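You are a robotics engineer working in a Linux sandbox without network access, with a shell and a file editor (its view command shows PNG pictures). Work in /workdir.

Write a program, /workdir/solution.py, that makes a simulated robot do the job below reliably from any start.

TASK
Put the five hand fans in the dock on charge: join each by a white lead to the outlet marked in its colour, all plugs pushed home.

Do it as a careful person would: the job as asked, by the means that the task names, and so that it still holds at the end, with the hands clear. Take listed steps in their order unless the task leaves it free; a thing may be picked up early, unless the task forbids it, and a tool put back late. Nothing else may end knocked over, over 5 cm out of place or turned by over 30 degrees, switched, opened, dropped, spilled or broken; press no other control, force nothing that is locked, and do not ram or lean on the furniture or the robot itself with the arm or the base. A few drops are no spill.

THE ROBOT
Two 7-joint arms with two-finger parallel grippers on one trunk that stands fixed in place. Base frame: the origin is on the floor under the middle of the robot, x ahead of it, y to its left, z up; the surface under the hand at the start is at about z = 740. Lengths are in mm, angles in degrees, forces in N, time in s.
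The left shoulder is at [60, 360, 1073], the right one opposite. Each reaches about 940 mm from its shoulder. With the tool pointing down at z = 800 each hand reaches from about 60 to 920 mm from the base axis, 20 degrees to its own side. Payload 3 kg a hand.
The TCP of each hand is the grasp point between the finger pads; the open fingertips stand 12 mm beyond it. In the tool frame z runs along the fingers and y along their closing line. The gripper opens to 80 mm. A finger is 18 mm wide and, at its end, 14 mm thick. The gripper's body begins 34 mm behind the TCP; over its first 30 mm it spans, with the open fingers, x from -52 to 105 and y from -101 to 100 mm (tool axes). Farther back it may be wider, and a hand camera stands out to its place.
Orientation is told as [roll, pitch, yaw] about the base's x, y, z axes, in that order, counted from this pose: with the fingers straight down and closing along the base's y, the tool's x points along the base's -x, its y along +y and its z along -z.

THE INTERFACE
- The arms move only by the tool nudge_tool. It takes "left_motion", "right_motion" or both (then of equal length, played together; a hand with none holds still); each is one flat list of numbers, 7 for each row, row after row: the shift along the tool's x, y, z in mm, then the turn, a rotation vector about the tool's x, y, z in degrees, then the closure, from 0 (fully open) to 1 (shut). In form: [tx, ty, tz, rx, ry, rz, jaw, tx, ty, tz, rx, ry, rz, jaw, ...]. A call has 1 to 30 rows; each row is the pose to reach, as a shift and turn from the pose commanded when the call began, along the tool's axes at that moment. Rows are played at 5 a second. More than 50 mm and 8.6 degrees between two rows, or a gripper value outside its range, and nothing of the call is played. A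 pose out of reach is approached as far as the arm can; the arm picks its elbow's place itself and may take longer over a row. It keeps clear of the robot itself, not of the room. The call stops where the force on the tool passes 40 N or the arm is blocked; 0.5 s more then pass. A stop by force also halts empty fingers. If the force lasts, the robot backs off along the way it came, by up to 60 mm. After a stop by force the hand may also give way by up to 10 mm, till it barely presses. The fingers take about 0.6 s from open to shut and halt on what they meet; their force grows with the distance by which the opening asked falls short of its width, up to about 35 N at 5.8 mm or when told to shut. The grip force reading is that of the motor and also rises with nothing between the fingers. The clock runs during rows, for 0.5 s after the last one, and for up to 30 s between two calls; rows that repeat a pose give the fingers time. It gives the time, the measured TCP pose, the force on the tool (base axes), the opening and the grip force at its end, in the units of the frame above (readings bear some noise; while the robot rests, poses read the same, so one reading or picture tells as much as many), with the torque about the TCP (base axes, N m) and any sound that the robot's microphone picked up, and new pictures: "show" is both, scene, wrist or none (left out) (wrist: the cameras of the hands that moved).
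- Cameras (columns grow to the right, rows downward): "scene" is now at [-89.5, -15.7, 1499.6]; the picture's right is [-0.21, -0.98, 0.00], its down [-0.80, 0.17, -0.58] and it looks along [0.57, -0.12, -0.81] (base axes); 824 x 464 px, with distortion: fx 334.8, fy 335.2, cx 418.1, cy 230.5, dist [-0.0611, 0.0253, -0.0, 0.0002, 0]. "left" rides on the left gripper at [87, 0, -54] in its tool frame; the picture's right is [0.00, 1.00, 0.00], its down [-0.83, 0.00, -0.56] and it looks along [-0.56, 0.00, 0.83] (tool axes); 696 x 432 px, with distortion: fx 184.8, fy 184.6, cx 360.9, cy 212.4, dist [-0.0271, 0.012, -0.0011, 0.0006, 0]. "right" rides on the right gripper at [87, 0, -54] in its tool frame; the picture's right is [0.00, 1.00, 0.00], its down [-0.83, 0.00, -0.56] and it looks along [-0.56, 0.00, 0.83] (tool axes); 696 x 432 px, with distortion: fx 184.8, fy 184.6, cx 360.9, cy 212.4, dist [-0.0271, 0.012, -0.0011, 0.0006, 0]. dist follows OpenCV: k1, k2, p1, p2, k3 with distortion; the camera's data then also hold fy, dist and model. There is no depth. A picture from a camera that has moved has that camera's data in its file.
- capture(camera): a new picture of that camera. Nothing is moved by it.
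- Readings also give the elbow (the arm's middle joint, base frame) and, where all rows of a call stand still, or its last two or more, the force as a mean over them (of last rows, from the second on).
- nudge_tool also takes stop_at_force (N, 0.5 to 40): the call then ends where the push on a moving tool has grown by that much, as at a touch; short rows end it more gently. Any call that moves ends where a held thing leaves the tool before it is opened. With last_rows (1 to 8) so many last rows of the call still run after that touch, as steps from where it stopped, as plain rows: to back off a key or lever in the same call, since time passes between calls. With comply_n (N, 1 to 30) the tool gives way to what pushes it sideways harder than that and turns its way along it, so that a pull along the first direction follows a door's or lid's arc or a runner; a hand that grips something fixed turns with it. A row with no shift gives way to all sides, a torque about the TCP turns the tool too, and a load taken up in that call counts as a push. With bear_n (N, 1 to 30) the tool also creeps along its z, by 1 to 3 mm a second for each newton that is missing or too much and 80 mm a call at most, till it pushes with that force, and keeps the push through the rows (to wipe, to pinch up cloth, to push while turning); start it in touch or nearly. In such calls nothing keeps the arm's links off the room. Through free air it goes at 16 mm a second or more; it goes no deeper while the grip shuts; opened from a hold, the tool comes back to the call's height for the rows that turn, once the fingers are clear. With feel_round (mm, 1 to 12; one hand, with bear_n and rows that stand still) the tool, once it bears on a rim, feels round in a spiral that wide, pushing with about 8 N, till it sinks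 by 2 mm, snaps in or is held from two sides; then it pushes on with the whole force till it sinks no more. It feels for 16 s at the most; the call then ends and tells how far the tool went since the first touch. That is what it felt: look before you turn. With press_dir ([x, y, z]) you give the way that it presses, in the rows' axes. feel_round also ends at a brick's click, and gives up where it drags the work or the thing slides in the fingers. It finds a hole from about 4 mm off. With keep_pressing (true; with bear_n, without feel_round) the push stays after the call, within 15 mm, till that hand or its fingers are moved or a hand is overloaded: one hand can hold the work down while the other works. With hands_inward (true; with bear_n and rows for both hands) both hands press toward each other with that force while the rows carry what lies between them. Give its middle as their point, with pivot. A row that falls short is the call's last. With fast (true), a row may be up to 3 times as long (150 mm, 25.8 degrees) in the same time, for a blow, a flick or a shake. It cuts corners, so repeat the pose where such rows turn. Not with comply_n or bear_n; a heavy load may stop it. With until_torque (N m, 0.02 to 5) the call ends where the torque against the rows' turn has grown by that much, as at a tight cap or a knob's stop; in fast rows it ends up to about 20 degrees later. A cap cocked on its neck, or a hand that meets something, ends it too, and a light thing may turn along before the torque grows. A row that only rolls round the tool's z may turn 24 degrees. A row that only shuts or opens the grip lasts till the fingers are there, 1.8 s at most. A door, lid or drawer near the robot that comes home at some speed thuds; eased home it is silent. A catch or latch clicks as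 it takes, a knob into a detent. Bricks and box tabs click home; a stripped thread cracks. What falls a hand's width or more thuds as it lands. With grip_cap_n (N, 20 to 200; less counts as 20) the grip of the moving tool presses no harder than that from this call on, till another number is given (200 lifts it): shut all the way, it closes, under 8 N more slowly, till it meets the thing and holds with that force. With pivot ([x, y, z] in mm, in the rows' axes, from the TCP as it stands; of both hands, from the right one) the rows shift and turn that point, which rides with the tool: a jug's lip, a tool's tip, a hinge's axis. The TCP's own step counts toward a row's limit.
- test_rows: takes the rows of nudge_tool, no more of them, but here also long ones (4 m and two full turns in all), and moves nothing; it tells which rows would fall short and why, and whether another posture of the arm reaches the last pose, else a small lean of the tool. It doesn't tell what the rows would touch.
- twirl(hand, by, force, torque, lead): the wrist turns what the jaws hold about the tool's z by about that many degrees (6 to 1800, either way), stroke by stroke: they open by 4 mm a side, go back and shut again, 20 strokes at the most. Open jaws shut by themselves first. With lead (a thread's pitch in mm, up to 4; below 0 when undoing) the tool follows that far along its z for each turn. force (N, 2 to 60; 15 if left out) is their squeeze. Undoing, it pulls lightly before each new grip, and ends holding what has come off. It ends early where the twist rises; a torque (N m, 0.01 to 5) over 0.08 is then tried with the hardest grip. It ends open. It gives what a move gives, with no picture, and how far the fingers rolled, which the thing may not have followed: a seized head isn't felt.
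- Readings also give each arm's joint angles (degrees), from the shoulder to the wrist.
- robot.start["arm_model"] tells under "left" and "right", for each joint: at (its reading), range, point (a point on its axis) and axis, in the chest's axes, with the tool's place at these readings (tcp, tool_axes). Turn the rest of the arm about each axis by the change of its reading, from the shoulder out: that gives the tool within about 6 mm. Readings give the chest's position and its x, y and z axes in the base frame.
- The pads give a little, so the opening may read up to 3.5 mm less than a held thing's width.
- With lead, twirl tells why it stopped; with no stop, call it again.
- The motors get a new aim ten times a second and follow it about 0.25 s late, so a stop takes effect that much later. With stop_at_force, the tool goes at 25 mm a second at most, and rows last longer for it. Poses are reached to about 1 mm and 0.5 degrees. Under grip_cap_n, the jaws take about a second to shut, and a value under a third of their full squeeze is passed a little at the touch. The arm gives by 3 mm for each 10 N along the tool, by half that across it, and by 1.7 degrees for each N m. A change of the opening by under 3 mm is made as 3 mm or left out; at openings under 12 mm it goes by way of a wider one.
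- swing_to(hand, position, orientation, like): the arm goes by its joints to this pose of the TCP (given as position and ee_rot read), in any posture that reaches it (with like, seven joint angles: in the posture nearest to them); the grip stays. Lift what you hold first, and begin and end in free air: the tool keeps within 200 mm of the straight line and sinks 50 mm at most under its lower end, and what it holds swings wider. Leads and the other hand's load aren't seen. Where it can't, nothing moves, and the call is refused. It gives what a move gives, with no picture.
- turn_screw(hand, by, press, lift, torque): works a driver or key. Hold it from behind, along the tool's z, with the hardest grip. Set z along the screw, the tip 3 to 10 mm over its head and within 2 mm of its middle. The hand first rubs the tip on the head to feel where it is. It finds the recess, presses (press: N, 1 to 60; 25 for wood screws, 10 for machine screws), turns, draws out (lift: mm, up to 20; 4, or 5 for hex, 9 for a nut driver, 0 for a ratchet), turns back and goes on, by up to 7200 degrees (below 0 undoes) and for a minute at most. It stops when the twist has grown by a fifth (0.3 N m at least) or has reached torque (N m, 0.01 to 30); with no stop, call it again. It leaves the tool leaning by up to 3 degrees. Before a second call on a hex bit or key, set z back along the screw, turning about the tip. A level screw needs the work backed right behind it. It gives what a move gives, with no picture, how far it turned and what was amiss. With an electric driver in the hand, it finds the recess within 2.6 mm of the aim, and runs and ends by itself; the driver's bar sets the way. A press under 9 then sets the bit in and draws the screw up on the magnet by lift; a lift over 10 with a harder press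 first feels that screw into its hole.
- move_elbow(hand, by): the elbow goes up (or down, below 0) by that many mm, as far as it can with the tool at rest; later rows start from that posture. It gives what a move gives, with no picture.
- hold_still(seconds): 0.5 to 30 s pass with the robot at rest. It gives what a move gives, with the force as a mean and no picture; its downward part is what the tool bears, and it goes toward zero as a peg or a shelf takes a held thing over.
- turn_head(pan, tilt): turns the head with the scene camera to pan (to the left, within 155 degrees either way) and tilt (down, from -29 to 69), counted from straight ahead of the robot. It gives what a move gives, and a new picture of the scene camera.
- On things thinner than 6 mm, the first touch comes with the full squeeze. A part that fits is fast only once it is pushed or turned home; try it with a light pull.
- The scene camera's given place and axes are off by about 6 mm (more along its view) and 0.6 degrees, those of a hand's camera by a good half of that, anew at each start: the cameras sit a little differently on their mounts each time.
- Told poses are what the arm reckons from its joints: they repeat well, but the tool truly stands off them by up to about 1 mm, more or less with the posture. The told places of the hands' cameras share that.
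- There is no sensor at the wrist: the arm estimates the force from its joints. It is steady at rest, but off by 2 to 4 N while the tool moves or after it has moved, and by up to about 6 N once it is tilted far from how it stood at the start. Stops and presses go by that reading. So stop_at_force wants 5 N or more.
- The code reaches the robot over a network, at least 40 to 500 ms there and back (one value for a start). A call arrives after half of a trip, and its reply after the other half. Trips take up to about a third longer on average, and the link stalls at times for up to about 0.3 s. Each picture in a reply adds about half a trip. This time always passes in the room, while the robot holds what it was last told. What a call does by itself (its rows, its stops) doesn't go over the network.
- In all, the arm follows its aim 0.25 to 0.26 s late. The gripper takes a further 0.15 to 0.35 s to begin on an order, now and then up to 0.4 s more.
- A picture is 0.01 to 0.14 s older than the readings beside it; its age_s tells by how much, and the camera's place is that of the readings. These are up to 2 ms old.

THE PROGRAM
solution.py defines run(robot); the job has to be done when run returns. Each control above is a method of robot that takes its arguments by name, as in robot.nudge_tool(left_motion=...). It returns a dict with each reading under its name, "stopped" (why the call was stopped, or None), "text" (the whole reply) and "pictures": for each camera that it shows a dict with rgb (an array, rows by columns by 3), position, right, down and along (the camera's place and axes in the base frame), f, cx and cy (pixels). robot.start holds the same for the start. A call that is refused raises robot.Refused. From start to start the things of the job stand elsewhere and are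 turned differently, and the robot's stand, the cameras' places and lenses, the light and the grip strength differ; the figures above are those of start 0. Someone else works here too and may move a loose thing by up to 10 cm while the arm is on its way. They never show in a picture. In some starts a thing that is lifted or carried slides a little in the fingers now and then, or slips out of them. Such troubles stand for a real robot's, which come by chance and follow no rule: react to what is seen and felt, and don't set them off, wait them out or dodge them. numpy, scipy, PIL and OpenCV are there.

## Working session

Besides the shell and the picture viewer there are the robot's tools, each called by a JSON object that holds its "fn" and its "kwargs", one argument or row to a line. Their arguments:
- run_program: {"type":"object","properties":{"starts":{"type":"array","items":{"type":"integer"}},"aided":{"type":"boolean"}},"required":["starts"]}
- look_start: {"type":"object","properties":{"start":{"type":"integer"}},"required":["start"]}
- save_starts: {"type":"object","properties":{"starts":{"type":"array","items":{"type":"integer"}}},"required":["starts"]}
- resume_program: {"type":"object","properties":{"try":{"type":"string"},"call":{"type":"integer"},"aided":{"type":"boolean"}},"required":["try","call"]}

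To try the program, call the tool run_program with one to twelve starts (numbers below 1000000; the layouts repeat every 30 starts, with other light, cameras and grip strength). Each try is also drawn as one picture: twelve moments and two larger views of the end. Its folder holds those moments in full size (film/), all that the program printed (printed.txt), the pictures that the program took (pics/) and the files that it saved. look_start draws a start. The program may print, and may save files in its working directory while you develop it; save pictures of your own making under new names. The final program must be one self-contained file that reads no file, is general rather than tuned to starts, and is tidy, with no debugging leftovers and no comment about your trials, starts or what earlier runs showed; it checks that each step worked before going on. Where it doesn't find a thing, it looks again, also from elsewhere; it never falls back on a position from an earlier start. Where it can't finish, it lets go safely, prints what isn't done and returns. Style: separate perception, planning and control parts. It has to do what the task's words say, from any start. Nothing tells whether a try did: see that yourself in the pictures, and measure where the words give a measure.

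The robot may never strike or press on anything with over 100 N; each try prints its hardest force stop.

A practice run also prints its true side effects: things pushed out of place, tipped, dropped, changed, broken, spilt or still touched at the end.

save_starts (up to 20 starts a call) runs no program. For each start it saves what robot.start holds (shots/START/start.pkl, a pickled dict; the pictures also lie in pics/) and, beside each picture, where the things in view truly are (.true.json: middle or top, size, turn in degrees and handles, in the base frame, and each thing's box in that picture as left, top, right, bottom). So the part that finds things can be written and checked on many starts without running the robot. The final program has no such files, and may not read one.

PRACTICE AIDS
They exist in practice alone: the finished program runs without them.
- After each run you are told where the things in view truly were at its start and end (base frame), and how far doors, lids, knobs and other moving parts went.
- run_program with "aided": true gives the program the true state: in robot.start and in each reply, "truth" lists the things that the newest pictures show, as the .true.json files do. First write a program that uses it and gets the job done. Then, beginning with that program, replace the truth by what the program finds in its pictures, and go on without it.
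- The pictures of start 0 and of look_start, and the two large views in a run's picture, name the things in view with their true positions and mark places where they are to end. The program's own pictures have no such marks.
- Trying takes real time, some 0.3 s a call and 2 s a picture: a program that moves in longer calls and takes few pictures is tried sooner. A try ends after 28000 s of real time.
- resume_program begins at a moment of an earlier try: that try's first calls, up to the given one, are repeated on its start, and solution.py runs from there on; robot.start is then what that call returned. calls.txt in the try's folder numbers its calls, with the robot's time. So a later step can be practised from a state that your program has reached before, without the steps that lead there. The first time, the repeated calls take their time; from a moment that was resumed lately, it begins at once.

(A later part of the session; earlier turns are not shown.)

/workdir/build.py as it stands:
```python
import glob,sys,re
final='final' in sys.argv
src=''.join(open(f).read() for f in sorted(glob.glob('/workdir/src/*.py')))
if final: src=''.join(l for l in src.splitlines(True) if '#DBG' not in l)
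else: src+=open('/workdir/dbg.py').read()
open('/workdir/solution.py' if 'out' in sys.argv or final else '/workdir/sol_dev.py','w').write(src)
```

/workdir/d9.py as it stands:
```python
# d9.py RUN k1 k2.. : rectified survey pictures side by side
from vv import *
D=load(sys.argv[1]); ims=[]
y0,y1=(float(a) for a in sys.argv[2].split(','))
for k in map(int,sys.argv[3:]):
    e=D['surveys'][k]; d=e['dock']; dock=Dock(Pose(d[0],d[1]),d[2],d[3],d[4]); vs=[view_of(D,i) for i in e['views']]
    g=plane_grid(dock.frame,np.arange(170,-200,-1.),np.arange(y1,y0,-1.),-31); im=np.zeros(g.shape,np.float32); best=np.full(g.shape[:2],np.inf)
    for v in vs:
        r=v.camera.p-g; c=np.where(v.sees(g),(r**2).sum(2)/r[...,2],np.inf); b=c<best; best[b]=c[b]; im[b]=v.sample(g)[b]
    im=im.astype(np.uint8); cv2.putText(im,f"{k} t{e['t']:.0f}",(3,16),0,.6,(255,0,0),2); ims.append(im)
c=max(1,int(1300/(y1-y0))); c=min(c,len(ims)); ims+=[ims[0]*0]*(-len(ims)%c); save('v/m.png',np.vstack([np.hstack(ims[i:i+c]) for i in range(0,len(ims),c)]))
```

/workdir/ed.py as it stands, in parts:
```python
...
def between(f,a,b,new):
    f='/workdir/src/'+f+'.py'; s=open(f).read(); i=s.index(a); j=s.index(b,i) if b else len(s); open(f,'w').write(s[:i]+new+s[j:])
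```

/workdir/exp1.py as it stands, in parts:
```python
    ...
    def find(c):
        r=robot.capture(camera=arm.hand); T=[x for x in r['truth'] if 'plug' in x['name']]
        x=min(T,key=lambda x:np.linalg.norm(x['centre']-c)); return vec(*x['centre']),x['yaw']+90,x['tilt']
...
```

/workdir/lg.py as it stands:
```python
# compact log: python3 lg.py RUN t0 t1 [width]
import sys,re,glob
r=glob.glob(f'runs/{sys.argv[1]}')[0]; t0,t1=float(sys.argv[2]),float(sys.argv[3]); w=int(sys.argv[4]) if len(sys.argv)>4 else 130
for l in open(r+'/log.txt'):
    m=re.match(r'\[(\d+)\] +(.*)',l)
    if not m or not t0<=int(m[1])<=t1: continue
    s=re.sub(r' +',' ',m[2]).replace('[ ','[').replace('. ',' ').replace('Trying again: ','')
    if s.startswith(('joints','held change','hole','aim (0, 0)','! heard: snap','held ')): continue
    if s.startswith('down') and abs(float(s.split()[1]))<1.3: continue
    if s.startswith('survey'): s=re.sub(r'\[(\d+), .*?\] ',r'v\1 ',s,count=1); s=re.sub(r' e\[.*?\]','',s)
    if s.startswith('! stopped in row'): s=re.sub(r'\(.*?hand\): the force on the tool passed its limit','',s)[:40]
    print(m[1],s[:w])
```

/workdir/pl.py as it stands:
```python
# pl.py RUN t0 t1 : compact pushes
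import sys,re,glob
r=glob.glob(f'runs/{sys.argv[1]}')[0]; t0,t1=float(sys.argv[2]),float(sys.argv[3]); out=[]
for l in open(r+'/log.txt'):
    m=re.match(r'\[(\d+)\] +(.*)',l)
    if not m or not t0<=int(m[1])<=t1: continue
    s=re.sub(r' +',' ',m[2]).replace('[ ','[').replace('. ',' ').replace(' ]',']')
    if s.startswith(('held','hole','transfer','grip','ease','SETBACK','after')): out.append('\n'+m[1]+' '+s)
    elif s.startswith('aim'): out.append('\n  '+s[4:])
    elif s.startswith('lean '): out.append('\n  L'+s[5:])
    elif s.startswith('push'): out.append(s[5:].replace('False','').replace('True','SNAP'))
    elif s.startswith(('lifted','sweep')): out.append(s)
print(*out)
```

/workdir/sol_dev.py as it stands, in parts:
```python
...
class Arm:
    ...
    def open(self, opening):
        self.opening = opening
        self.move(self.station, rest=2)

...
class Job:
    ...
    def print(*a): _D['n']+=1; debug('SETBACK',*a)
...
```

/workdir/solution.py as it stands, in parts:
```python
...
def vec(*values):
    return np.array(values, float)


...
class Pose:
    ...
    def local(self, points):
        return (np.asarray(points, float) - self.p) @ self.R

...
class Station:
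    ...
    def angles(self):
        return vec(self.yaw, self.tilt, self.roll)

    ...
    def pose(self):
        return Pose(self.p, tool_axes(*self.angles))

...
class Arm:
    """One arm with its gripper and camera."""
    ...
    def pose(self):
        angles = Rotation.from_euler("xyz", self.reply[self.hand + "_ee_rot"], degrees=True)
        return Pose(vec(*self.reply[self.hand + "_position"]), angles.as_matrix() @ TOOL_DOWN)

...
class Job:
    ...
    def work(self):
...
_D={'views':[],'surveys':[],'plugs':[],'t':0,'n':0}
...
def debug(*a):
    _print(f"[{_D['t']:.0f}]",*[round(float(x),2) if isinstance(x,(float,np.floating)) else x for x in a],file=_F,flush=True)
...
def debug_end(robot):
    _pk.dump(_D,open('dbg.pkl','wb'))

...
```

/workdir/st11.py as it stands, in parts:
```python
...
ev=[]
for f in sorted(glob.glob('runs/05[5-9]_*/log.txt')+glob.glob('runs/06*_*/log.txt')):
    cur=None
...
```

```bash
cd /workdir; cat > st12.py <<'EOF'
import re,glob,numpy as np
ev=[]
for f in sorted(glob.glob('runs/05[8-9]_*/log.txt')+glob.glob('runs/06*_*/log.txt')):
    cur=None; g=None
    for l in open(f):
        m=re.match(r'\[(\d+)\] +(.*)',l)
        if not m: continue
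        s=m[2]
        if s.startswith('grip'): g=float(s.split()[1])
        if s.startswith('held ') and not s.startswith('held change'):
            w=s.split(); cur=dict(run=f[5:8]+'/'+f[14:17],t=m[1],shape=w[2][0],n=0,nl=0,g=g,ok=False,pos=s[s.index('[')+1:s.index(']')].split(),tilt=int(s[s.rfind('tilt')+4:]) if 'tilt' in s else -1,sc=float(re.search(r' s([01]\.\d+)',s)[1]),e=[float(x) for x in s[s.find(' e[')+3:s.rfind(']')].split()] if ' e[' in s else None,aim=None)
        elif cur and s.startswith('held change'): cur['w']=float(s.split()[-1]); cur['dx']=float(s[s.index('[')+1:s.index(']')].split()[0])
        elif cur and s.startswith('aim'): cur['n']+=1; cur['aim']=s[4:]
        elif cur and s.startswith('lean '): cur['nl']+=1
        elif cur and s.startswith('push'): cur['ok']|='True' in s
        elif cur and s.startswith('after'): ev.append(cur); cur=None
for sh in 'sl':
    E=[e for e in ev if e['shape']==sh and 'w' in e]; print(sh,len(E),'tilt hist',np.histogram([e['tilt'] for e in E],[-1,0,4,8,11,14,18,25,90])[0])
    for e in E:
        if e['tilt']>=12 or e['g']-e['w']>0.25 or e['n']>6: print(' ',e['run'],e['t'],'OK  ' if e['ok'] else 'FAIL',e['pos'][0],'tilt',e['tilt'],'dw %.1f dx %.1f s%.2f'%(e['w']-e['g'],e['dx'],e['sc']),e['e'],'n',e['n'],e['nl'],e['aim'])
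EOF
python3 st12.py | cut -c1-150
```

```text
s 236 tilt hist [  1 176  36  11   4   5   1   2]
  058/123 176 FAIL 738. tilt 1 dw 0.0 dx 0.1 s0.62 [0.4, -0.4, 0.6] n 13 9 (1.0, -1.0, 0)
  058/129 160 OK   637. tilt 2 dw -0.3 dx -0.1 s0.60 [-1.2, -0.5, -0.7] n 1 0 (0.5, 0.0, 0)
  058/130 282 OK   636. tilt 10 dw -0.3 dx 0.4 s0.67 [-0.5, -0.9, 2.4] n 1 0 (0.5, 0.0, 0)
  058/131 935 FAIL 686. tilt 13 dw 0.0 dx -0.2 s0.54 [-0.3, 1.0, 0.1] n 19 9 (-5.75, 0.0, -10)
  058/134 366 OK   638. tilt 3 dw -0.3 dx 0.3 s0.45 [0.9, -0.1, -0.0] n 1 0 (0.5, 0.0, 0)
  063/127 699 OK   636. tilt 6 dw 0.0 dx -0.3 s0.59 [-0.3, 0.2, 0.6] n 7 0 (2.0, -1.25, 1)
  063/140 636 OK   636. tilt 14 dw -0.3 dx 4.6 s0.79 [-0.6, 1.1, 3.8] n 1 0 (0.5, 0.0, 0)
  063/143 174 OK   688. tilt 2 dw -0.2 dx 0.0 s0.52 [-0.4, 0.3, 0.8] n 7 0 (0.0, -1.5, 0)
  063/145 410 OK   687. tilt 2 dw -0.3 dx -0.3 s0.70 [0.9, 1.1, 0.8] n 1 0 (0.5, 0.0, 0)
  064/146 414 FAIL 536. tilt 14 dw -0.4 dx -0.6 s0.37 [1.6, 0.8, -4.9] n 1 3 (0.5, 0.0, 0)
  064/146 806 OK   539. tilt 16 dw 0.0 dx 3.0 s0.48 [-0.4, 0.1, 1.8] n 15 0 (-4.5, 0.0, -7)
  064/147 3104 FAIL 736. tilt 15 dw -0.3 dx 2.0 s0.67 [0.5, -0.8, 2.7] n 1 0 (0.5, 0.0, 0)
  064/147 4172 FAIL 737. tilt 12 dw 0.0 dx -0.1 s0.55 [0.1, -1.3, 3.2] n 35 0 (2.75, 2.5, 2)
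  064/151 148 OK   637. tilt 8 dw 0.0 dx 1.3 s0.75 [0.1, -1.3, 1.0] n 8 1 (4.0, 0.0, 3)
  064/151 981 OK   636. tilt 3 dw -0.3 dx 0.0 s0.62 [-0.2, -0.7, -0.2] n 1 0 (0.5, 0.0, 0)
  064/152 554 FAIL 686. tilt 25 dw 0.0 dx 0.7 s0.64 [0.6, -0.4, 5.0] n 1 9 (0.5, 0.0, 0)
  064/152 1072 FAIL 686. tilt 7 dw -0.4 dx 4.6 s0.84 [0.4, 0.6, 0.1] n 6 1 (-2.25, 0.0, -1)
  064/163 993 OK   636. tilt 13 dw 0.0 dx 1.3 s0.62 [0.1, 0.5, 4.0] n 1 0 (0.5, 0.0, 0)
  064/165 4286 FAIL 636. tilt 37 dw -0.4 dx 2.6 s0.58 [0.1, 0.8, 6.3] n 1 0 (0.5, 0.0, 0)
  064/167 661 OK   539. tilt 23 dw 0.0 dx 0.9 s0.60 [0.4, -0.0, 6.0] n 7 2 (-3.25, 0.0, -3)
  067/182 803 OK   687. tilt 2 dw -0.4 dx -0.7 s0.62 [0.4, -0.0, 0.3] n 1 0 (0.5, 0.0, 0)
  067/188 163 FAIL 536. tilt 14 dw -0.4 dx 2.6 s0.75 [-0.7, 0.1, 1.2] n 12 9 (-4.25, 0.0, -6)
l 221 tilt hist [  0 150  61   7   2   0   1   0]
  058/128 566 OK   421. tilt 11 dw 0.0 dx -3.5 s0.55 [-0.6, 0.5, 4.0] n 9 1 (-0.75, -1.5, 0)
  058/128 870 OK   419. tilt 2 dw -0.3 dx -2.1 s0.44 [0.4, 0.1, -0.2] n 1 0 (0.5, 0.0, 0)
  058/130 554 OK   520. tilt 5 dw -0.3 dx -1.7 s0.24 [1.1, -0.1, 0.7] n 1 0 (0.5, 0.0, 0)
  058/134 281 OK   520. tilt 5 dw -0.3 dx -1.0 s0.47 [-0.5, -0.4, 0.5] n 1 0 (0.5, 0.0, 0)
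  063/123 673 OK   619. tilt 2 dw -0.3 dx 0.7 s0.47 [1.0, -0.8, -0.6] n 1 0 (0.5, 0.0, 0)
  063/140 1071 OK   520. tilt 9 dw -0.3 dx 0.2 s0.46 [-0.2, 1.9, -1.5] n 1 0 (0.5, 0.0, 0)
  064/146 1221 OK   421. tilt 3 dw -0.5 dx 11.1 s0.42 [0.9, 0.4, -2.9] n 6 0 (-2.5, 0.0, -1)
  064/149 2132 OK   570. tilt 3 dw -0.3 dx 1.3 s0.36 [0.1, 0.1, 0.0] n 1 0 (0.5, 0.0, 0)
  064/150 820 OK   519. tilt 6 dw -0.4 dx 1.9 s0.42 [0.6, -0.5, -1.3] n 1 0 (0.5, 0.0, 0)
  064/165 2313 FAIL 520. tilt 3 dw 0.0 dx 0.4 s0.47 [1.2, -0.3, 0.2] n 8 9 (-1.0, -1.25, 0)
  064/165 3729 OK   519. tilt 19 dw 0.0 dx 0.1 s0.38 [0.7, 0.1, 5.1] n 1 2 (0.5, 0.0, 0)
  064/167 2079 OK   420. tilt 3 dw -0.3 dx 1.3 s0.52 [-0.1, -0.8, 1.3] n 1 0 (0.5, 0.0, 0)
  067/185 319 OK   471. tilt 1 dw 0.0 dx -0.5 s0.45 [0.5, 0.9, 0.6] n 8 1 (0.75, -1.5, 0)
```

```bash
cd /workdir; python3 lg.py 067_start188 100 164 190 | grep -v "tether\|lane"; grep -h "^\[1[0-6][0-9]\] down" runs/067_start188/log.txt; echo; python3 lg.py 067_start195 100 460 190 | grep -v "tether\|lane\|push\|aim\|lifted\|out of reach"; grep -n "^def lying" -B2 -A3 src/d_plug.py >/dev/null; grep -n "PlugShape" -A22 src/a_base.py | sed -n 1,45p
```

```text
108 survey 1 v18 11 plugs; s[380 -299 747.] h-79 r90 p-0 s0.71 FALSE
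108 leads [-59,-254 -104,-253 d11c] [-72,250 -109,251 d1c] [1,201 -35,203 d6c] *[-79,139 -117,135 d13c] [4,-166 -33,-172 d13c] [-38,-338 - d60]
108 leaning False 0.0 -0.03 0.48
108 carry small 0.0 [340.1 179.6 752.8] [-84.7 0 0 ] [286.2 235.3 743.3] -45.0
120 close 23 s[339 181 744.] h95 r0 p-0 s0.92 e[-1.3 -0.5 0.2] tilt90
127 grip 11.8
138 caged 24 s[289 235 743.] h122 r0 p0 s0.88 e[-0.8 -0.2 0.7] tilt90
143 grip 12.2
143 transfer 0 4 [-130 -0.1 -34 ]
[125] down 0.55 [-0.7  1.2  2.6]
[132] down 1.22 [0.3 0.7 3.8]
[141] down 0.43 [ 1.3 -2.3 -1.3]

127 survey 1 v18 10 plugs; 
127 leads [-71,-168 -108,-161 d11c] *[-72,-42 -105,-60 d83] [8,-197 -29,-198 d8c] [4,209 -32,201 d46c] [-96,154 -128,174 d14c]
127 overlaps [0, 713, 0, 0]
127 leaning False 0.0 -0.02 0.5
127 carry small 0.0 [448.7 47.7 753.4] [-62 0 0.] [379.2 89.9 743.9] -15.0
144 close 23 s[448 49 744.] h118 r0 p-0 s0.89 e[-0.7 0.6 -0.4] tilt90
152 grip 12.2
165 caged 24 s[383 90 744.] h175 r0 p0 s0.78 e[1.6 0.5 0.1] tilt90
171 grip 12.2
171 transfer 0 4 [-130 9.9 -34 ]
225 after 27
246 survey 2 v28 9 plugs; l[469 81 752.] h128 r4 p-15 s0.47 tilt60
246 leads [-71,-168 -108,-161 d11c] [8,-197 -29,-198 d7c] [-96,154 -128,174 d12c] [4,209 -32,202 d47c] *[- -52,-8 d56]
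246 leaning False 4.39 -14.99 3.1
274 cord [[-36.0, -30.0, -14.0], [-22.0, -45.0, 7.0], [2.0, -62.0, 8.0], [31.0, -70.0, 2.0], [59.0, -68.0, -4.0], [89.0, -65.0, 1.0], [115.0, -58.0, 12.0]] 0.88
274 haul 40.0 7.41 [502.7 41.1 789.6] -37.84 [438.1 29.7 744.7] -105.0
284 down -2.36 [1 -1.4 0.2]
289 grip 2.2
305 after 38
332 survey 3 v39 9 plugs; 
332 leads *[- -45,-105 d33] [-70,-168 -108,-161 d12c] [8,-197 -29,-198 d8c] [-96,154 -128,174 d14c] [4,209 -32,201 d46c]
332 leaning False 0.02 -0.01 0.47
358 cord [[-35.0, -80.0, -30.0], [-35.0, -51.0, -32.0], [-49.0, -40.0, -11.0], [-43.0, -57.0, 13.0], [-21.0, -72.0, 26.0], [6.0, -75.0, 39.0], [33.0, -73.0, 50.0]] 0.84
358 haul 50.0 12.65 [477.7 48.4 757.2] 0.16 [408.1 44.8 744.7] 45.0
369 down 1.77 [-0.6 -0.9 3.5]
374 grip 0.0
374 SETBACK the fingers missed the cord.
400 survey 4 v49 9 plugs; s[529 -109 745.] h91 r64 p-2 s0.77 tilt90
400 leads *[- -41,-84 d18] [-70,-168 -108,-160 d11c] [4,209 -32,202 d48c] [-96,154 -129,174 d16c] [8,-198 -29,-198 d14c]
400 leaning False 0.0 -0.02 0.48
425 cord [[-35.0, -57.0, -30.0], [-33.0, -28.0, -30.0], [-48.0, -15.0, -12.0], [-52.0, -40.0, -6.0], [-33.0, -57.0, -1.0], [-17.0, -53.0, 24.0], [8.0, -52.0, 40.0]] 0.9
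425 haul 65.0 14.44 [472.7 74.7 769.7] 14.46 [438 -0.3 744.7] 75.0
435 down -2.2 [0.4 0.9 0.6]
440 grip 1.9
457 after 59
58:class PlugShape:
59-    """Length, width and thickness of the metal tip and of the body; length and width of the cord's sleeve."""
60-    name: str
61-    tip: tuple
62-    body: tuple
63-    sleeve: tuple
64-
65-    @property
66-    def length(self):
67-        return self.tip[0] + self.body[0] + self.sleeve[0]
68-
69-    @cached_property
70-    def parts(self):
71-        """Corners of tip, body and sleeve in the plug's frame: x toward the tip, y across its width."""
72-        front = self.length / 2
73-        neck, back = front - self.tip[0], self.sleeve[0] - front
74-        return [rounded_bar(neck, front, *self.tip[1:], 0.6), rounded_bar(back, neck, *self.body[1:], 1.8),
75-                rounded_bar(-front, back, self.sleeve[1], self.sleeve[1], self.sleeve[1] / 2)]
76-
77-
78:LARGE = PlugShape("large", (9.0, 12.0, 4.5), (28.0, 17.0, 9.0), (9.0, 7.0))
79:SMALL = PlugShape("small", (7.0, 8.3, 2.5), (24.0, 13.0, 7.5), (9.0, 6.0))
80-
81-
82-def vec(*values):
83-    return np.array(values, float)
84-
85-
86-def unit(v):
87-    return np.asarray(v, float) / np.linalg.norm(v)
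88-
89-
90-def turn(*rotvec):
91-    return Rotation.from_rotvec(rotvec, degrees=True).as_matrix()
92-
93-
94-def rotvec_of(matrix):
95-    return Rotation.from_matrix(matrix).as_rotvec(degrees=True)
96-
97-
98-def wrap(angle):
99-    return (angle + 180.0) % 360.0 - 180.0
100-
101-
```

```bash
cd /workdir; python3 build.py out; cat >> solution.py <<'EOF'

class Done(Exception): pass
_tr=Job.transfer; _mv=Arm.move
def _probe(arm,tag):
    r=arm.robot.capture(camera=arm.hand); T=[x for x in r.get('truth') or [] if x['name']=='small plug']
    s=arm.robot.capture(camera='scene'); _D.setdefault('scenes',[]).append((_D['t'],cv2.imencode('.jpg',s['pictures']['scene']['rgb'])[1]))
    x=min(T,key=lambda x:np.linalg.norm(x['centre']-arm.pose.p)) if T else None
    debug('probe',len(_D['scenes'])-1,arm.pose.p.round(),arm.station.angles.round(),arm.width,arm.force,x and arm.pose.local(vec(*x['centre'])),x and x['tilt'])
def transfer(self,arm,survey,held,hole):
    _probe(arm,'')
    def move(a,*st,**o):
        if len(st)>5:
            for s in st:
                if np.linalg.norm(s.p-a.station.p)<1: continue
                w=_mv(a,s,**o); _probe(a,'')
            return None
        w=_mv(a,*st,**o); _probe(a,''); return w
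    Arm.move=move
    _tr(self,arm,survey,held,hole)
    Arm.move=_mv
    raise Done()
Job.transfer=transfer
def run(robot):
    try: Job(robot).work()
    except Done: pass
    debug_end(robot)
EOF
```

```text
(no output)
```

{"fn": "run_program", "kwargs": {
  "starts": [188,197,218],
  "aided": true
}}

```text
start 188: the program ran to its end; ended at 175 s after 110 calls; force stops 0; side effects: charging lead3 b is still touched; picture: runs/068_start188/film.png
truly, at the start (base frame, mm): white lead middle [411.0, 353.0, 742.0]; large plug middle [384.0, 246.0, 744.0], turned 176.0 degrees; small plug middle [422.0, 243.0, 744.0], turned 176.0 degrees; white lead middle [330.0, 402.0, 742.0]; large plug middle [310.0, 294.0, 744.0], turned 180.0 degrees; small plug middle [348.0, 293.0, 744.0], turned 180.0 degrees; white lead middle [332.0, 69.0, 742.0]; large plug middle [302.0, 176.0, 744.0], turned 6.0 degrees; small plug middle [340.0, 180.0, 744.0], turned 6.0 degrees; white lead middle [399.0, -238.0, 743.0]; large plug middle [386.0, -132.0, 744.0], turned -4.0 degrees; small plug middle [424.0, -126.0, 744.0], turned -6.0 degrees; white lead middle [360.0, -320.0, 743.0]; large plug middle [315.0, -213.0, 744.0], turned 14.0 degrees; small plug middle [360.0, -214.0, 744.0], turned 16.0 degrees; orange hand fan middle [547.0, -180.0, 769.0], turned -90.0 degrees
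truly, at the end (base frame, mm): white lead middle [411.0, 353.0, 742.0]; large plug middle [384.0, 246.0, 744.0], turned 176.0 degrees; small plug middle [422.0, 243.0, 744.0], turned 176.0 degrees; white lead middle [330.0, 402.0, 742.0]; large plug middle [310.0, 294.0, 744.0], turned 180.0 degrees; small plug middle [348.0, 293.0, 744.0], turned 180.0 degrees; white lead middle [489.0, 5.0, 812.0]; large plug middle [326.0, 24.0, 753.0], turned 160.0 degrees; small plug middle [537.0, 40.0, 870.0], turned 91.0 degrees; green hand fan middle [547.0, 40.0, 769.0], turned -90.0 degrees; blue hand fan middle [547.0, 150.0, 769.0], turned -90.0 degrees; purple hand fan middle [547.0, -70.0, 769.0], turned -90.0 degrees; yellow hand fan middle [547.0, 260.0, 769.0], turned -90.0 degrees; orange hand fan middle [547.0, -180.0, 769.0], turned -90.0 degrees

start 197: the program ran to its end; ended at 154 s after 112 calls; force stops 0; side effects: charging lead3 b is still touched; picture: runs/068_start197/film.png
truly, at the start (base frame, mm): white lead middle [374.0, 352.0, 743.0]; large plug middle [375.0, 243.0, 744.0], turned -175.0 degrees; small plug middle [413.0, 247.0, 744.0], turned -168.0 degrees; white lead middle [320.0, 382.0, 743.0]; large plug middle [285.0, 277.0, 744.0], turned 171.0 degrees; small plug middle [322.0, 271.0, 744.0], turned 172.0 degrees; white lead middle [311.0, -64.0, 742.0]; large plug middle [301.0, 47.0, 744.0], turned -4.0 degrees; small plug middle [339.0, 44.0, 744.0], turned -4.0 degrees; white lead middle [413.0, -299.0, 742.0]; large plug middle [390.0, -190.0, 744.0], turned 2.0 degrees; small plug middle [428.0, -189.0, 744.0], turned 2.0 degrees; white lead middle [335.0, -277.0, 742.0]; large plug middle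 [320.0, -167.0, 744.0], turned -2.0 degrees; small plug middle [358.0, -168.0, 744.0], turned -2.0 degrees; yellow hand fan middle [547.0, 260.0, 769.0], turned -90.0 degrees
truly, at the end (base frame, mm): white lead middle [374.0, 352.0, 743.0]; large plug middle [375.0, 243.0, 744.0], turned -175.0 degrees; small plug middle [413.0, 247.0, 744.0], turned -168.0 degrees; white lead middle [320.0, 382.0, 743.0]; large plug middle [285.0, 277.0, 744.0], turned 171.0 degrees; small plug middle [322.0, 271.0, 744.0], turned 172.0 degrees; white lead middle [478.0, -2.0, 813.0]; large plug middle [309.0, 2.0, 752.0], turned 167.0 degrees; small plug middle [538.0, 40.0, 870.0], turned 90.0 degrees; green hand fan middle [547.0, 40.0, 769.0], turned -90.0 degrees; purple hand fan middle [547.0, -70.0, 769.0], turned -90.0 degrees; blue hand fan middle [547.0, 150.0, 769.0], turned -90.0 degrees; orange hand fan middle [547.0, -180.0, 769.0], turned -90.0 degrees; yellow hand fan middle [547.0, 260.0, 769.0], turned -90.0 degrees

start 218: the program ran to its end; ended at 169 s after 109 calls; force stops 0; side effects: charging lead3 b is still touched; picture: runs/068_start218/film.png
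truly, at the start (base frame, mm): white lead middle [411.0, 353.0, 742.0]; large plug middle [384.0, 246.0, 744.0], turned 176.0 degrees; small plug middle [422.0, 243.0, 744.0], turned 176.0 degrees; white lead middle [330.0, 402.0, 742.0]; large plug middle [310.0, 294.0, 744.0], turned 180.0 degrees; small plug middle [348.0, 293.0, 744.0], turned 180.0 degrees; white lead middle [332.0, 69.0, 742.0]; large plug middle [302.0, 176.0, 744.0], turned 6.0 degrees; small plug middle [340.0, 180.0, 744.0], turned 6.0 degrees; white lead middle [399.0, -238.0, 743.0]; large plug middle [386.0, -132.0, 744.0], turned -4.0 degrees; small plug middle [424.0, -126.0, 744.0], turned -6.0 degrees; white lead middle [360.0, -320.0, 743.0]; large plug middle [315.0, -213.0, 744.0], turned 14.0 degrees; small plug middle [360.0, -214.0, 744.0], turned 16.0 degrees; orange hand fan middle [547.0, -180.0, 769.0], turned -90.0 degrees
truly, at the end (base frame, mm): white lead middle [411.0, 353.0, 742.0]; large plug middle [384.0, 246.0, 744.0], turned 176.0 degrees; small plug middle [422.0, 243.0, 744.0], turned 176.0 degrees; white lead middle [330.0, 402.0, 742.0]; large plug middle [310.0, 294.0, 744.0], turned 180.0 degrees; small plug middle [348.0, 293.0, 744.0], turned 180.0 degrees; white lead middle [485.0, 14.0, 811.0]; large plug middle [321.0, 41.0, 752.0], turned 157.0 degrees; small plug middle [537.0, 41.0, 870.0], turned 90.0 degrees; large plug middle [386.0, -132.0, 744.0], turned -4.0 degrees; green hand fan middle [547.0, 40.0, 769.0], turned -90.0 degrees; blue hand fan middle [547.0, 150.0, 769.0], turned -90.0 degrees; purple hand fan middle [547.0, -70.0, 769.0], turned -90.0 degrees; yellow hand fan middle [547.0, 260.0, 769.0], turned -90.0 degrees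; orange hand fan middle [547.0, -180.0, 769.0], turned -90.0 degrees
```

```bash
cd /workdir; for r in runs/068_*; do echo $r; grep -h "probe\|transfer\|ease" $r/log.txt | sed 's/  */ /g; s/\[ /[/g; s/\. / /g' | cut -c1-140; done
```

```text
runs/068_start188
[144] probe 0 [320 228 755.] [-75 -48 0.] 12.2 [2.1 -1.2 -1.7] [-3.1 0.6 12.6] 90
[144] transfer 0 4 [-130 -0.1 -34 ]
[146] probe 1 [324 224 782.] [-75 -48 0.] 12.2 [1.3 -0.6 -1.5] [-3.3 0.6 12 ] 90
[149] probe 2 [321 185 864.] [-75 -48 0.] 12.2 [0.9 -1.6 -1.4] [-3.4 -0.1 11.9] 90
[153] probe 3 [322 104 990.] [-75 -48 0.] 12.2 [0.7 -0.9 -1.8] [-3.2 0.2 12.2] 90
[157] probe 4 [322 105 1185.] [-75 -48 0.] 12.2 [1.1 -1.8 -1.9] [-3.3 0.3 11.7] 90
[159] probe 5 [281 79 1186.] [-75 -48 0.] 12.2 [1.6 -1.1 -2.2] [-2.9 -0.1 12.6] 90
[162] probe 6 [280 79 1115.] [-75 -48 0.] 12.2 [0.5 -2.8 -2.2] [-2.8 0.9 12.2] 90
[165] probe 7 [379 63 1024.] [-45 -19 0.] 12.2 [-0.5 -0.2 -0.4] [-2.3 0.2 12.4] 61
[168] probe 8 [477 48 944.] [-15 10 0.] 12.2 [-1.2 0 1.4] [-2.8 0.3 12.7] 32
[171] probe 9 [526 40 887.] [-0 25 0.] 12.2 [-1.1 0.7 3.3] [-3.7 -0.3 12.7] 18
[174] probe 10 [526 40 877.] [-0 42 0.] 12.2 [-0.3 0 3.6] [-3.5 -0.4 12.2] 2
runs/068_start197
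[130] probe 0 [282 182 755.] [-60 -48 0.] 12.2 [-0.1 2.1 -1.6] [-3.4 0.6 12.3] 90
[130] transfer 0 4 [-130 -50.1 -34 ]
[132] probe 1 [286 179 782.] [-60 -48 0.] 12.2 [0.2 2.5 -1.6] [-3.5 -0.1 12.4] 90
[134] probe 2 [285 107 865.] [-60 -48 0.] 12.2 [0.2 2.6 -1.8] [-3.8 0.1 12.5] 90
[137] probe 3 [292 -32 990.] [-60 -48 0.] 12.2 [0.1 2.3 -1.9] [-3.4 0.5 12.5] 90
[141] probe 4 [292 -32 1186.] [-60 -48 0.] 12.2 [0 2.5 -1.5] [-3.3 0 12 ] 90
[142] probe 5 [271 24 1186.] [-60 -48 0.] 12.2 [0.8 0.7 -1.7] [-3.8 0 12.1] 90
[144] probe 6 [271 24 1115.] [-60 -48 0.] 12.2 [0 0.7 -1 ] [-3.6 -0.5 12.6] 90
[147] probe 7 [373 30 1024.] [-36 -19 0.] 12.2 [1.9 -0.8 -0.5] [-3.3 -0 13.1] 61
[150] probe 8 [476 37 945.] [-12 10 0.] 12.2 [1.5 0 0.8] [-3.3 0.3 12.5] 32
[151] probe 9 [527 39 888.] [-0 25 0.] 12.2 [1.9 0.7 0.9] [-3.4 -0.5 12.3] 18
[153] probe 10 [527 40 877.] [-0 42 0.] 12.2 [2 0 2.1] [-3.9 0.5 12.5] 1
runs/068_start218
[138] probe 0 [330 227 755.] [-75 -48 0.] 12.0 [2.5 1.6 2.2] [-4.3 -0.5 12 ] 91
[138] transfer 0 4 [-130 -0.1 -34 ]
[141] probe 1 [335 224 782.] [-75 -48 0.] 12.0 [2.1 0 -1.6] [-4.3 0 12.4] 91
[144] probe 2 [327 185 864.] [-75 -48 0.] 12.0 [2.5 1.3 -0.1] [-5 0.1 11.5] 91
[147] probe 3 [322 105 989.] [-75 -48 0.] 12.0 [1.6 0.5 0.6] [-3.4 -0.2 11.2] 91
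[151] probe 4 [322 105 1186.] [-75 -48 0.] 12.0 [1.8 -0.4 -1.6] [-4 -0.2 11.7] 91
[154] probe 5 [280 78 1186.] [-75 -48 0.] 12.0 [2 -0.1 1.1] [-4.1 -0 11.3] 94
[156] probe 6 [280 78 1116.] [-75 -48 0.] 12.0 [1.8 0.4 2.3] [-4.1 0.1 11.3] 94
[160] probe 7 [379 62 1025.] [-45 -19 0.] 12.0 [0.4 2 0.5] [-3.6 0.4 11.4] 65
[163] probe 8 [477 48 944.] [-15 10 0.] 12.0 [-1.3 -0.2 0.5] [-3.7 0.6 11.3] 36
[165] probe 9 [527 40 886.] [0 25 0.] 12.0 [1.7 0 -0.9] [-3.1 -0.1 12 ] 21
[168] probe 10 [527 40 876.] [0 42 0.] 12.0 [1.9 -0.9 -1.3] [-3.8 0.7 11.1] 5
```

```bash
cd /workdir; python3 lg.py 064_start167 213 570 200 | grep "survey\|leads\|layout\|SETB\|down\|grip"; python3 d9.py 064_start167 -330,320 2 3 5 7
```

```text
213 SETBACK the small plug didn't go into its hole.
223 down 9.0 [1.6 2.2 2.6]
242 survey 2 v28 10 plugs; s[343 397 747.] h-96 r90 p0 s0.45 FALSE
242 leads [-98,229 -135,234 d8c] [-7,205 -44,200 d15c] [-61,-208 -99,-207 d13c] [8,-228 -29,-229 d13c] *[- -108,-89 d60]
242 layout right large 0.0 [51.3 0 0 ] [-90.1 0 0 ] [[-102.0, -315.0, -30.0], [-102.0, 70.0, -30.0]]
259 grip 16.2
299 survey 3 v34 11 plugs; s[346 408 746.] h-107 r90 p-0 s0.39 FALSE / s[326 -228 744.] h104 r0 p0 s0.39 tilt60
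299 leads [-98,229 -135,234 d7c] [-7,205 -45,201 d15c] [7,-228 -30,-229 d18c] [-62,-208 -99,-207 d21c] *[- -101,66 d60]
299 SETBACK the small plug isn't in sight.
324 survey 4 v39 10 plugs; s[326 -229 747.] h107 r2 p12 s0.53 tilt60
324 leads [-98,229 -135,234 d7c] [-7,205 -45,200 d14c] [8,-228 -30,-229 d16c] [-62,-208 -99,-207 d18c] *[- -101,65 d60]
324 layout right large 0.0 [-92.7 0 0 ] [-90.1 0 0 ] [[-122.0, -435.0, -30.0], [-122.0, -50.0, -30.0]]
341 grip 16.2
388 survey 5 v46 9 plugs; 
388 leads [-98,229 -135,234 d9c] [-7,205 -44,200 d14c] [-62,-207 -100,-206 d13c] [8,-228 -30,-229 d15c] *[- -122,-52 d60]
388 SETBACK the small plug isn't in sight.
414 survey 6 v52 9 plugs; 
414 leads [7,-228 -30,-229 d12c] [-62,-207 -100,-206 d20c] [-98,230 -135,236 d18c] [-7,205 -44,201 d22c] *[- -122,-53 d60]
414 layout left large 0.0 [-94.5 0 0 ] [90 0 0.] [[-72.0, 330.0, -30.0], [-72.0, -55.0, -30.0]]
430 grip 16.2
474 survey 7 v59 9 plugs; l[346 -16 746.] h-94 r1 p-16 s0.80 tilt75
474 leads [-62,-207 -99,-204 d15c] [7,-228 -30,-229 d14c] [-7,205 -44,201 d22c] [-98,230 -135,235 d23c] *[- -74,-55 d60]
474 SETBACK the small plug isn't in sight.
501 survey 8 v65 10 plugs; l[347 -15 746.] h-95 r1 p-12 s0.72 tilt75 / s[344 399 747.] h-98 r90 p0 s0.43 FALSE
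501 leads [-7,205 -45,200 d16c] [-98,230 -135,234 d13c] [-61,-207 -99,-206 d13c] [8,-229 -29,-230 d18c] *[- -73,-55 d60]
501 layout right large 0.0 [85.2 0 0 ] [-90.1 0 0 ] [[-82.0, -435.0, -30.0], [-82.0, -50.0, -30.0]]
519 grip 16.2
562 survey 9 v72 10 plugs; l[341 -18 747.] h89 r1 p-12 s0.70 tilt73 / s[358 -341 749.] h-95 r5 p-18 s0.51 tilt59
562 leads [-98,229 -135,234 d9c] [-7,205 -45,200 d15c] [-62,-208 -99,-205 d18c] [8,-229 -29,-230 d18c] *[-61,-381 -79,-57 d65c]
```

View /workdir/v/m.png

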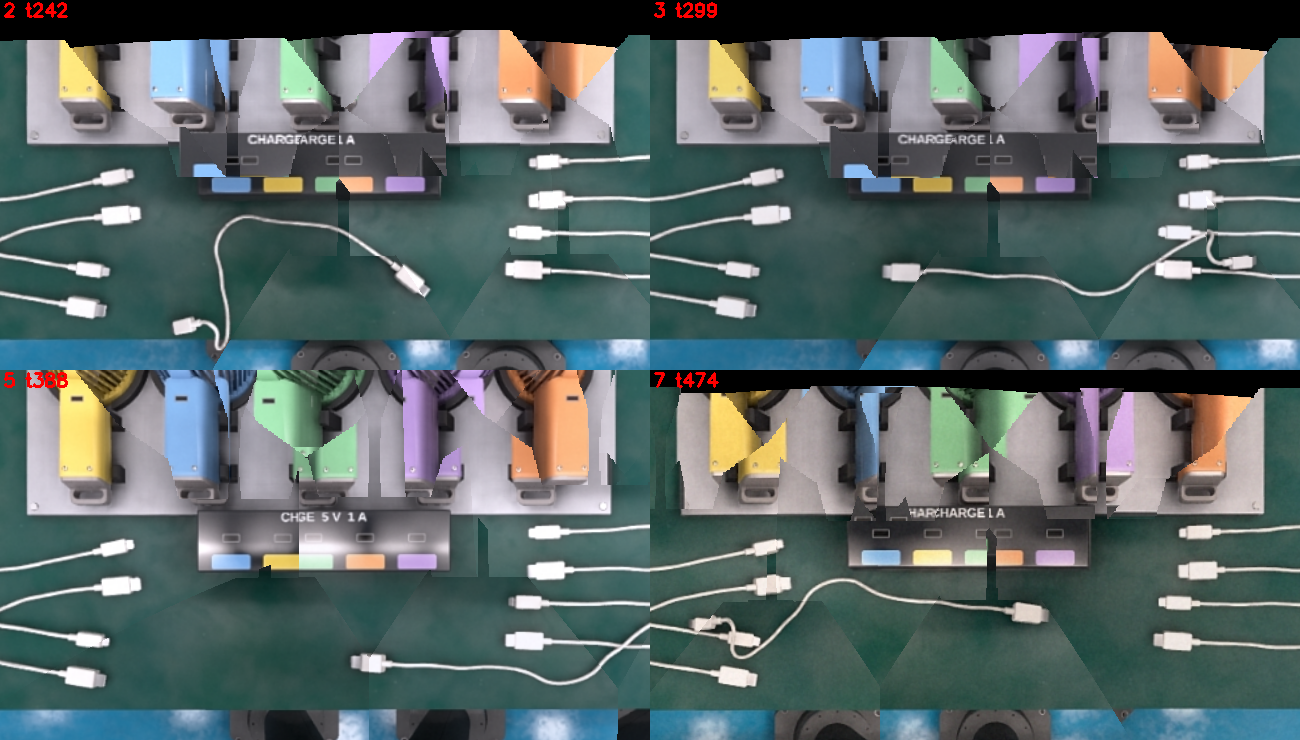

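```bash
cd /workdir; cat > st13.py <<'EOF'
exec(open('st11.py').read().split("for sh in 'sl':")[0].replace("runs/05[5-9]_*","runs/05*_*"))
for sh,tip in (('s',7),('l',9)):
    E=[e for e in ev if e['shape']==sh and any(x[0]=='A' for x in e['seq'])]
    rows=[]
    for e in E:
        q=e['seq']; k=max(i for i,x in enumerate(q) if x[0]=='A'); P=[x for x in q[k+1:] if x[0]=='P' and not x[3]]
        if P: rows.append((e['ok'],max(abs(x[2]) for x in P),max(x[1] for x in P),sum(x[0]=='L' for x in q),e['run'],e['t']))
    ok=[r for r in rows if r[0]]; bad=[r for r in rows if not r[0]]
    print(sh,len(ok),'largest drift before snap',sorted([(round(r[1],1),r[4][:3]) for r in ok])[-7:],'\n  deepest before snap',sorted([(round(r[2],1),r[4][:3]) for r in ok])[-7:],'\n  most leans',sorted(r[3] for r in ok)[-8:],'\n  failed',[(round(r[1]),round(r[2])) for r in bad])
EOF
python3 st13.py; python3 pl.py 064_start149 266 336; python3 pl.py 064_start152 530 613 | tail -16
```

```text
s 281 largest drift before snap [(1.0, '055'), (1.0, '063'), (1.0, '063'), (1.1, '057'), (1.7, '064'), (2.3, '064'), (3.0, '053')] 
  deepest before snap [(4.5, '058'), (4.6, '055'), (4.7, '053'), (4.9, '064'), (5.2, '054'), (6.6, '067'), (6.6, '067')] 
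  most leans [1, 1, 1, 1, 1, 1, 2, 4] 
  failed [(1, -1), (0, 0), (3, 13), (3, 7), (2, 21), (0, 13), (0, 14), (4, 10), (4, 10), (4, 12), (1, 12), (0, 20), (0, 14), (0, 13), (1, -8), (6, 10), (2, 10), (4, 12), (1, 15), (19, 9), (2, 12)]
l 285 largest drift before snap [(1.4, '063'), (1.6, '053'), (1.6, '058'), (1.6, '064'), (1.7, '058'), (1.8, '058'), (2.2, '056')] 
  deepest before snap [(8.0, '063'), (8.0, '063'), (8.0, '064'), (8.6, '058'), (8.6, '064'), (9.1, '067'), (9.6, '058')] 
  most leans [2, 2, 2, 2, 2, 4, 4, 5] 
  failed [(0, 0), (0, 12), (9, 12), (1, 5), (2, 5), (1, 6), (2, 5), (0, 4)]

266 grip 16.5 
266 transfer 0 6 [-130 0 -34.] 
274 held 42 l[571 90 868.] h-128 r52 p-90 s0.48 e[-2.1 -0.2 0.6] tilt7 
274 held change [-1 -0.1 -0] [-0 0 0.4] 16.5 
274 hole -0.5 
  (0.5, 0.0, 0) [0.2 0.7 -2] [0.7 -3.1 3.7]  16.5 [0.6 1 -2.6] [1.3 -0.1 3.4]  16.5 
  L-5 [1 -1 -3.6] [0 -1.4 2.3]  16.2 
  L-10 [3.1 0.2 -7.8] [6.7 -4.8 25.9]  16.2 
  L4 [8.9 0.6 -9.4] [5 -3.6 22.3]  16.2 
  L12 [1.4 1.1 -10.8] [4.7 -0.2 22.6]  16.2 
  L8 [0.4 1.1 -11] [-0.9 -3.5 24.4]  16.2 
  L8 [0.4 0.9 -11.2] [-0.8 -5.4 23.5]  16.2 
  L4 [0.1 0.9 -11.3] [-1.2 -1.5 20.3]  16.2 
  L0 [-0.2 0.1 -12.2] [-1.6 -4.3 22.3]  16.2 
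335 after 43 
335 SETBACK Trying again: the large plug didn't go into its hole.
536 transfer 0 4 [-130 143 -34.] 
554 held 72 s[686 151 870.] h-68 r68 p-90 s0.64 e[0.6 -0.4 5] tilt25 
554 held change [0.7 -0.4 -0] [0 0.1 0.3] 12.5 
554 hole -1.0 
  (0.5, 0.0, 0) [-0.1 0.3 -1.7] [-0.7 2 1.9]  12.5 [-0.1 -0 -3.2] [-3.1 0.9 1.9]  12.5 
  L-5 [0.3 0.4 -4.5] [0 3 2.]  12.5 
  L-10 [-0.6 -0.5 -4.6] [-0.9 3.3 1.4]  12.5 
  L-15 [-0.1 0.8 -5.2] [-0.7 2.5 1.8]  12.5 
  L-20 [0.8 -0.9 -6.2] [0.3 2.9 0]  12.5 
  L-20 [0.9 0.5 -6.8] [-4.7 3.4 23.9]  12.5 
  L-15 [0.4 0.8 -8] [-0.4 2.6 3.3]  12.5 
  L-10 [-0.4 -1 -9.3] [-3.9 3.8 21.2]  12.5 
  L-5 [-0.6 -0.5 -10.4] [-2.7 4.3 21.1]  12.5 
  L4 [-2 0.4 -8.1] [1.2 2.8 1.9]  12.5 
612 after 73 
612 SETBACK Trying again: the small plug didn't go into its hole.
```

```bash
cd /workdir; cat > /tmp/e.py <<'EOF'
from ed import *
between('h_job','        A plug snaps in some way before it is home.','            wanted = lean + 2.5','''        A plug snaps in some way before it is home. If the hand goes deeper without that, or far forward, the plug is
        turning in the fingers, and more pushing would only kink its cord."""
        shape, tried, since_snap = held.shape, [lean] * int(depth < 4.5), 0
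        for _ in range(9):
            since_snap += arm.snapped
            if arm.snapped and (depth > shape.tip[0] - 0.9 or since_snap > 4):
                return
            if not arm.snapped and (depth > shape.tip[0] + 1.3 or abs(drift) > 3.2):
                return
''')
EOF
PYTHONPATH=. python3 /tmp/e.py; grep -n "def work_home" -A22 src/h_job.py; python3 build.py out; python3 -m py_compile solution.py; rm -rf src_067; cp -r src src_069; rm -rf runs/0[0-4]*/pics runs/05*/pics
```

```text
566:    def work_home(self, arm, held, hole, lean, depth, drift):
567-        """Drive home a plug that sticks part way, leaning it against the way that each push drives the hand.
568-
569-        A plug snaps in some way before it is home. If the hand goes deeper without that, or far forward, the plug is
570-        turning in the fingers, and more pushing would only kink its cord."""
571-        shape, tried, since_snap = held.shape, [lean] * int(depth < 4.5), 0
572-        for _ in range(9):
573-            since_snap += arm.snapped
574-            if arm.snapped and (depth > shape.tip[0] - 0.9 or since_snap > 4):
575-                return
576-            if not arm.snapped and (depth > shape.tip[0] + 1.3 or abs(drift) > 3.2):
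577-                return
578-            wanted = lean + 2.5 * drift * (abs(drift) > 1.2) - 1
579-            lean = min(LEANS, key=lambda other: abs(other - wanted) + 7 * tried.count(other))
580-            tried.append(lean)
581-            debug("lean", lean)  #DBG
582-            mouth = leaning_mouth(hole, held, arm.dock, lean)
583-            arm.move(mouth.shifted(-depth * UP), step=1.0, stop_at_force=14.0)
584-            depth, drift = self.push(arm, arm.station, mouth)
585-
586-    def sweep(self, arm, mouth, side):
587-        """Brush a cord off the hole with the held plug's tip, coming from this side."""
588-        start, end = mouth.shifted(13 * side + 1.5 * UP), mouth.shifted(-6 * side + 1.5 * UP)
```

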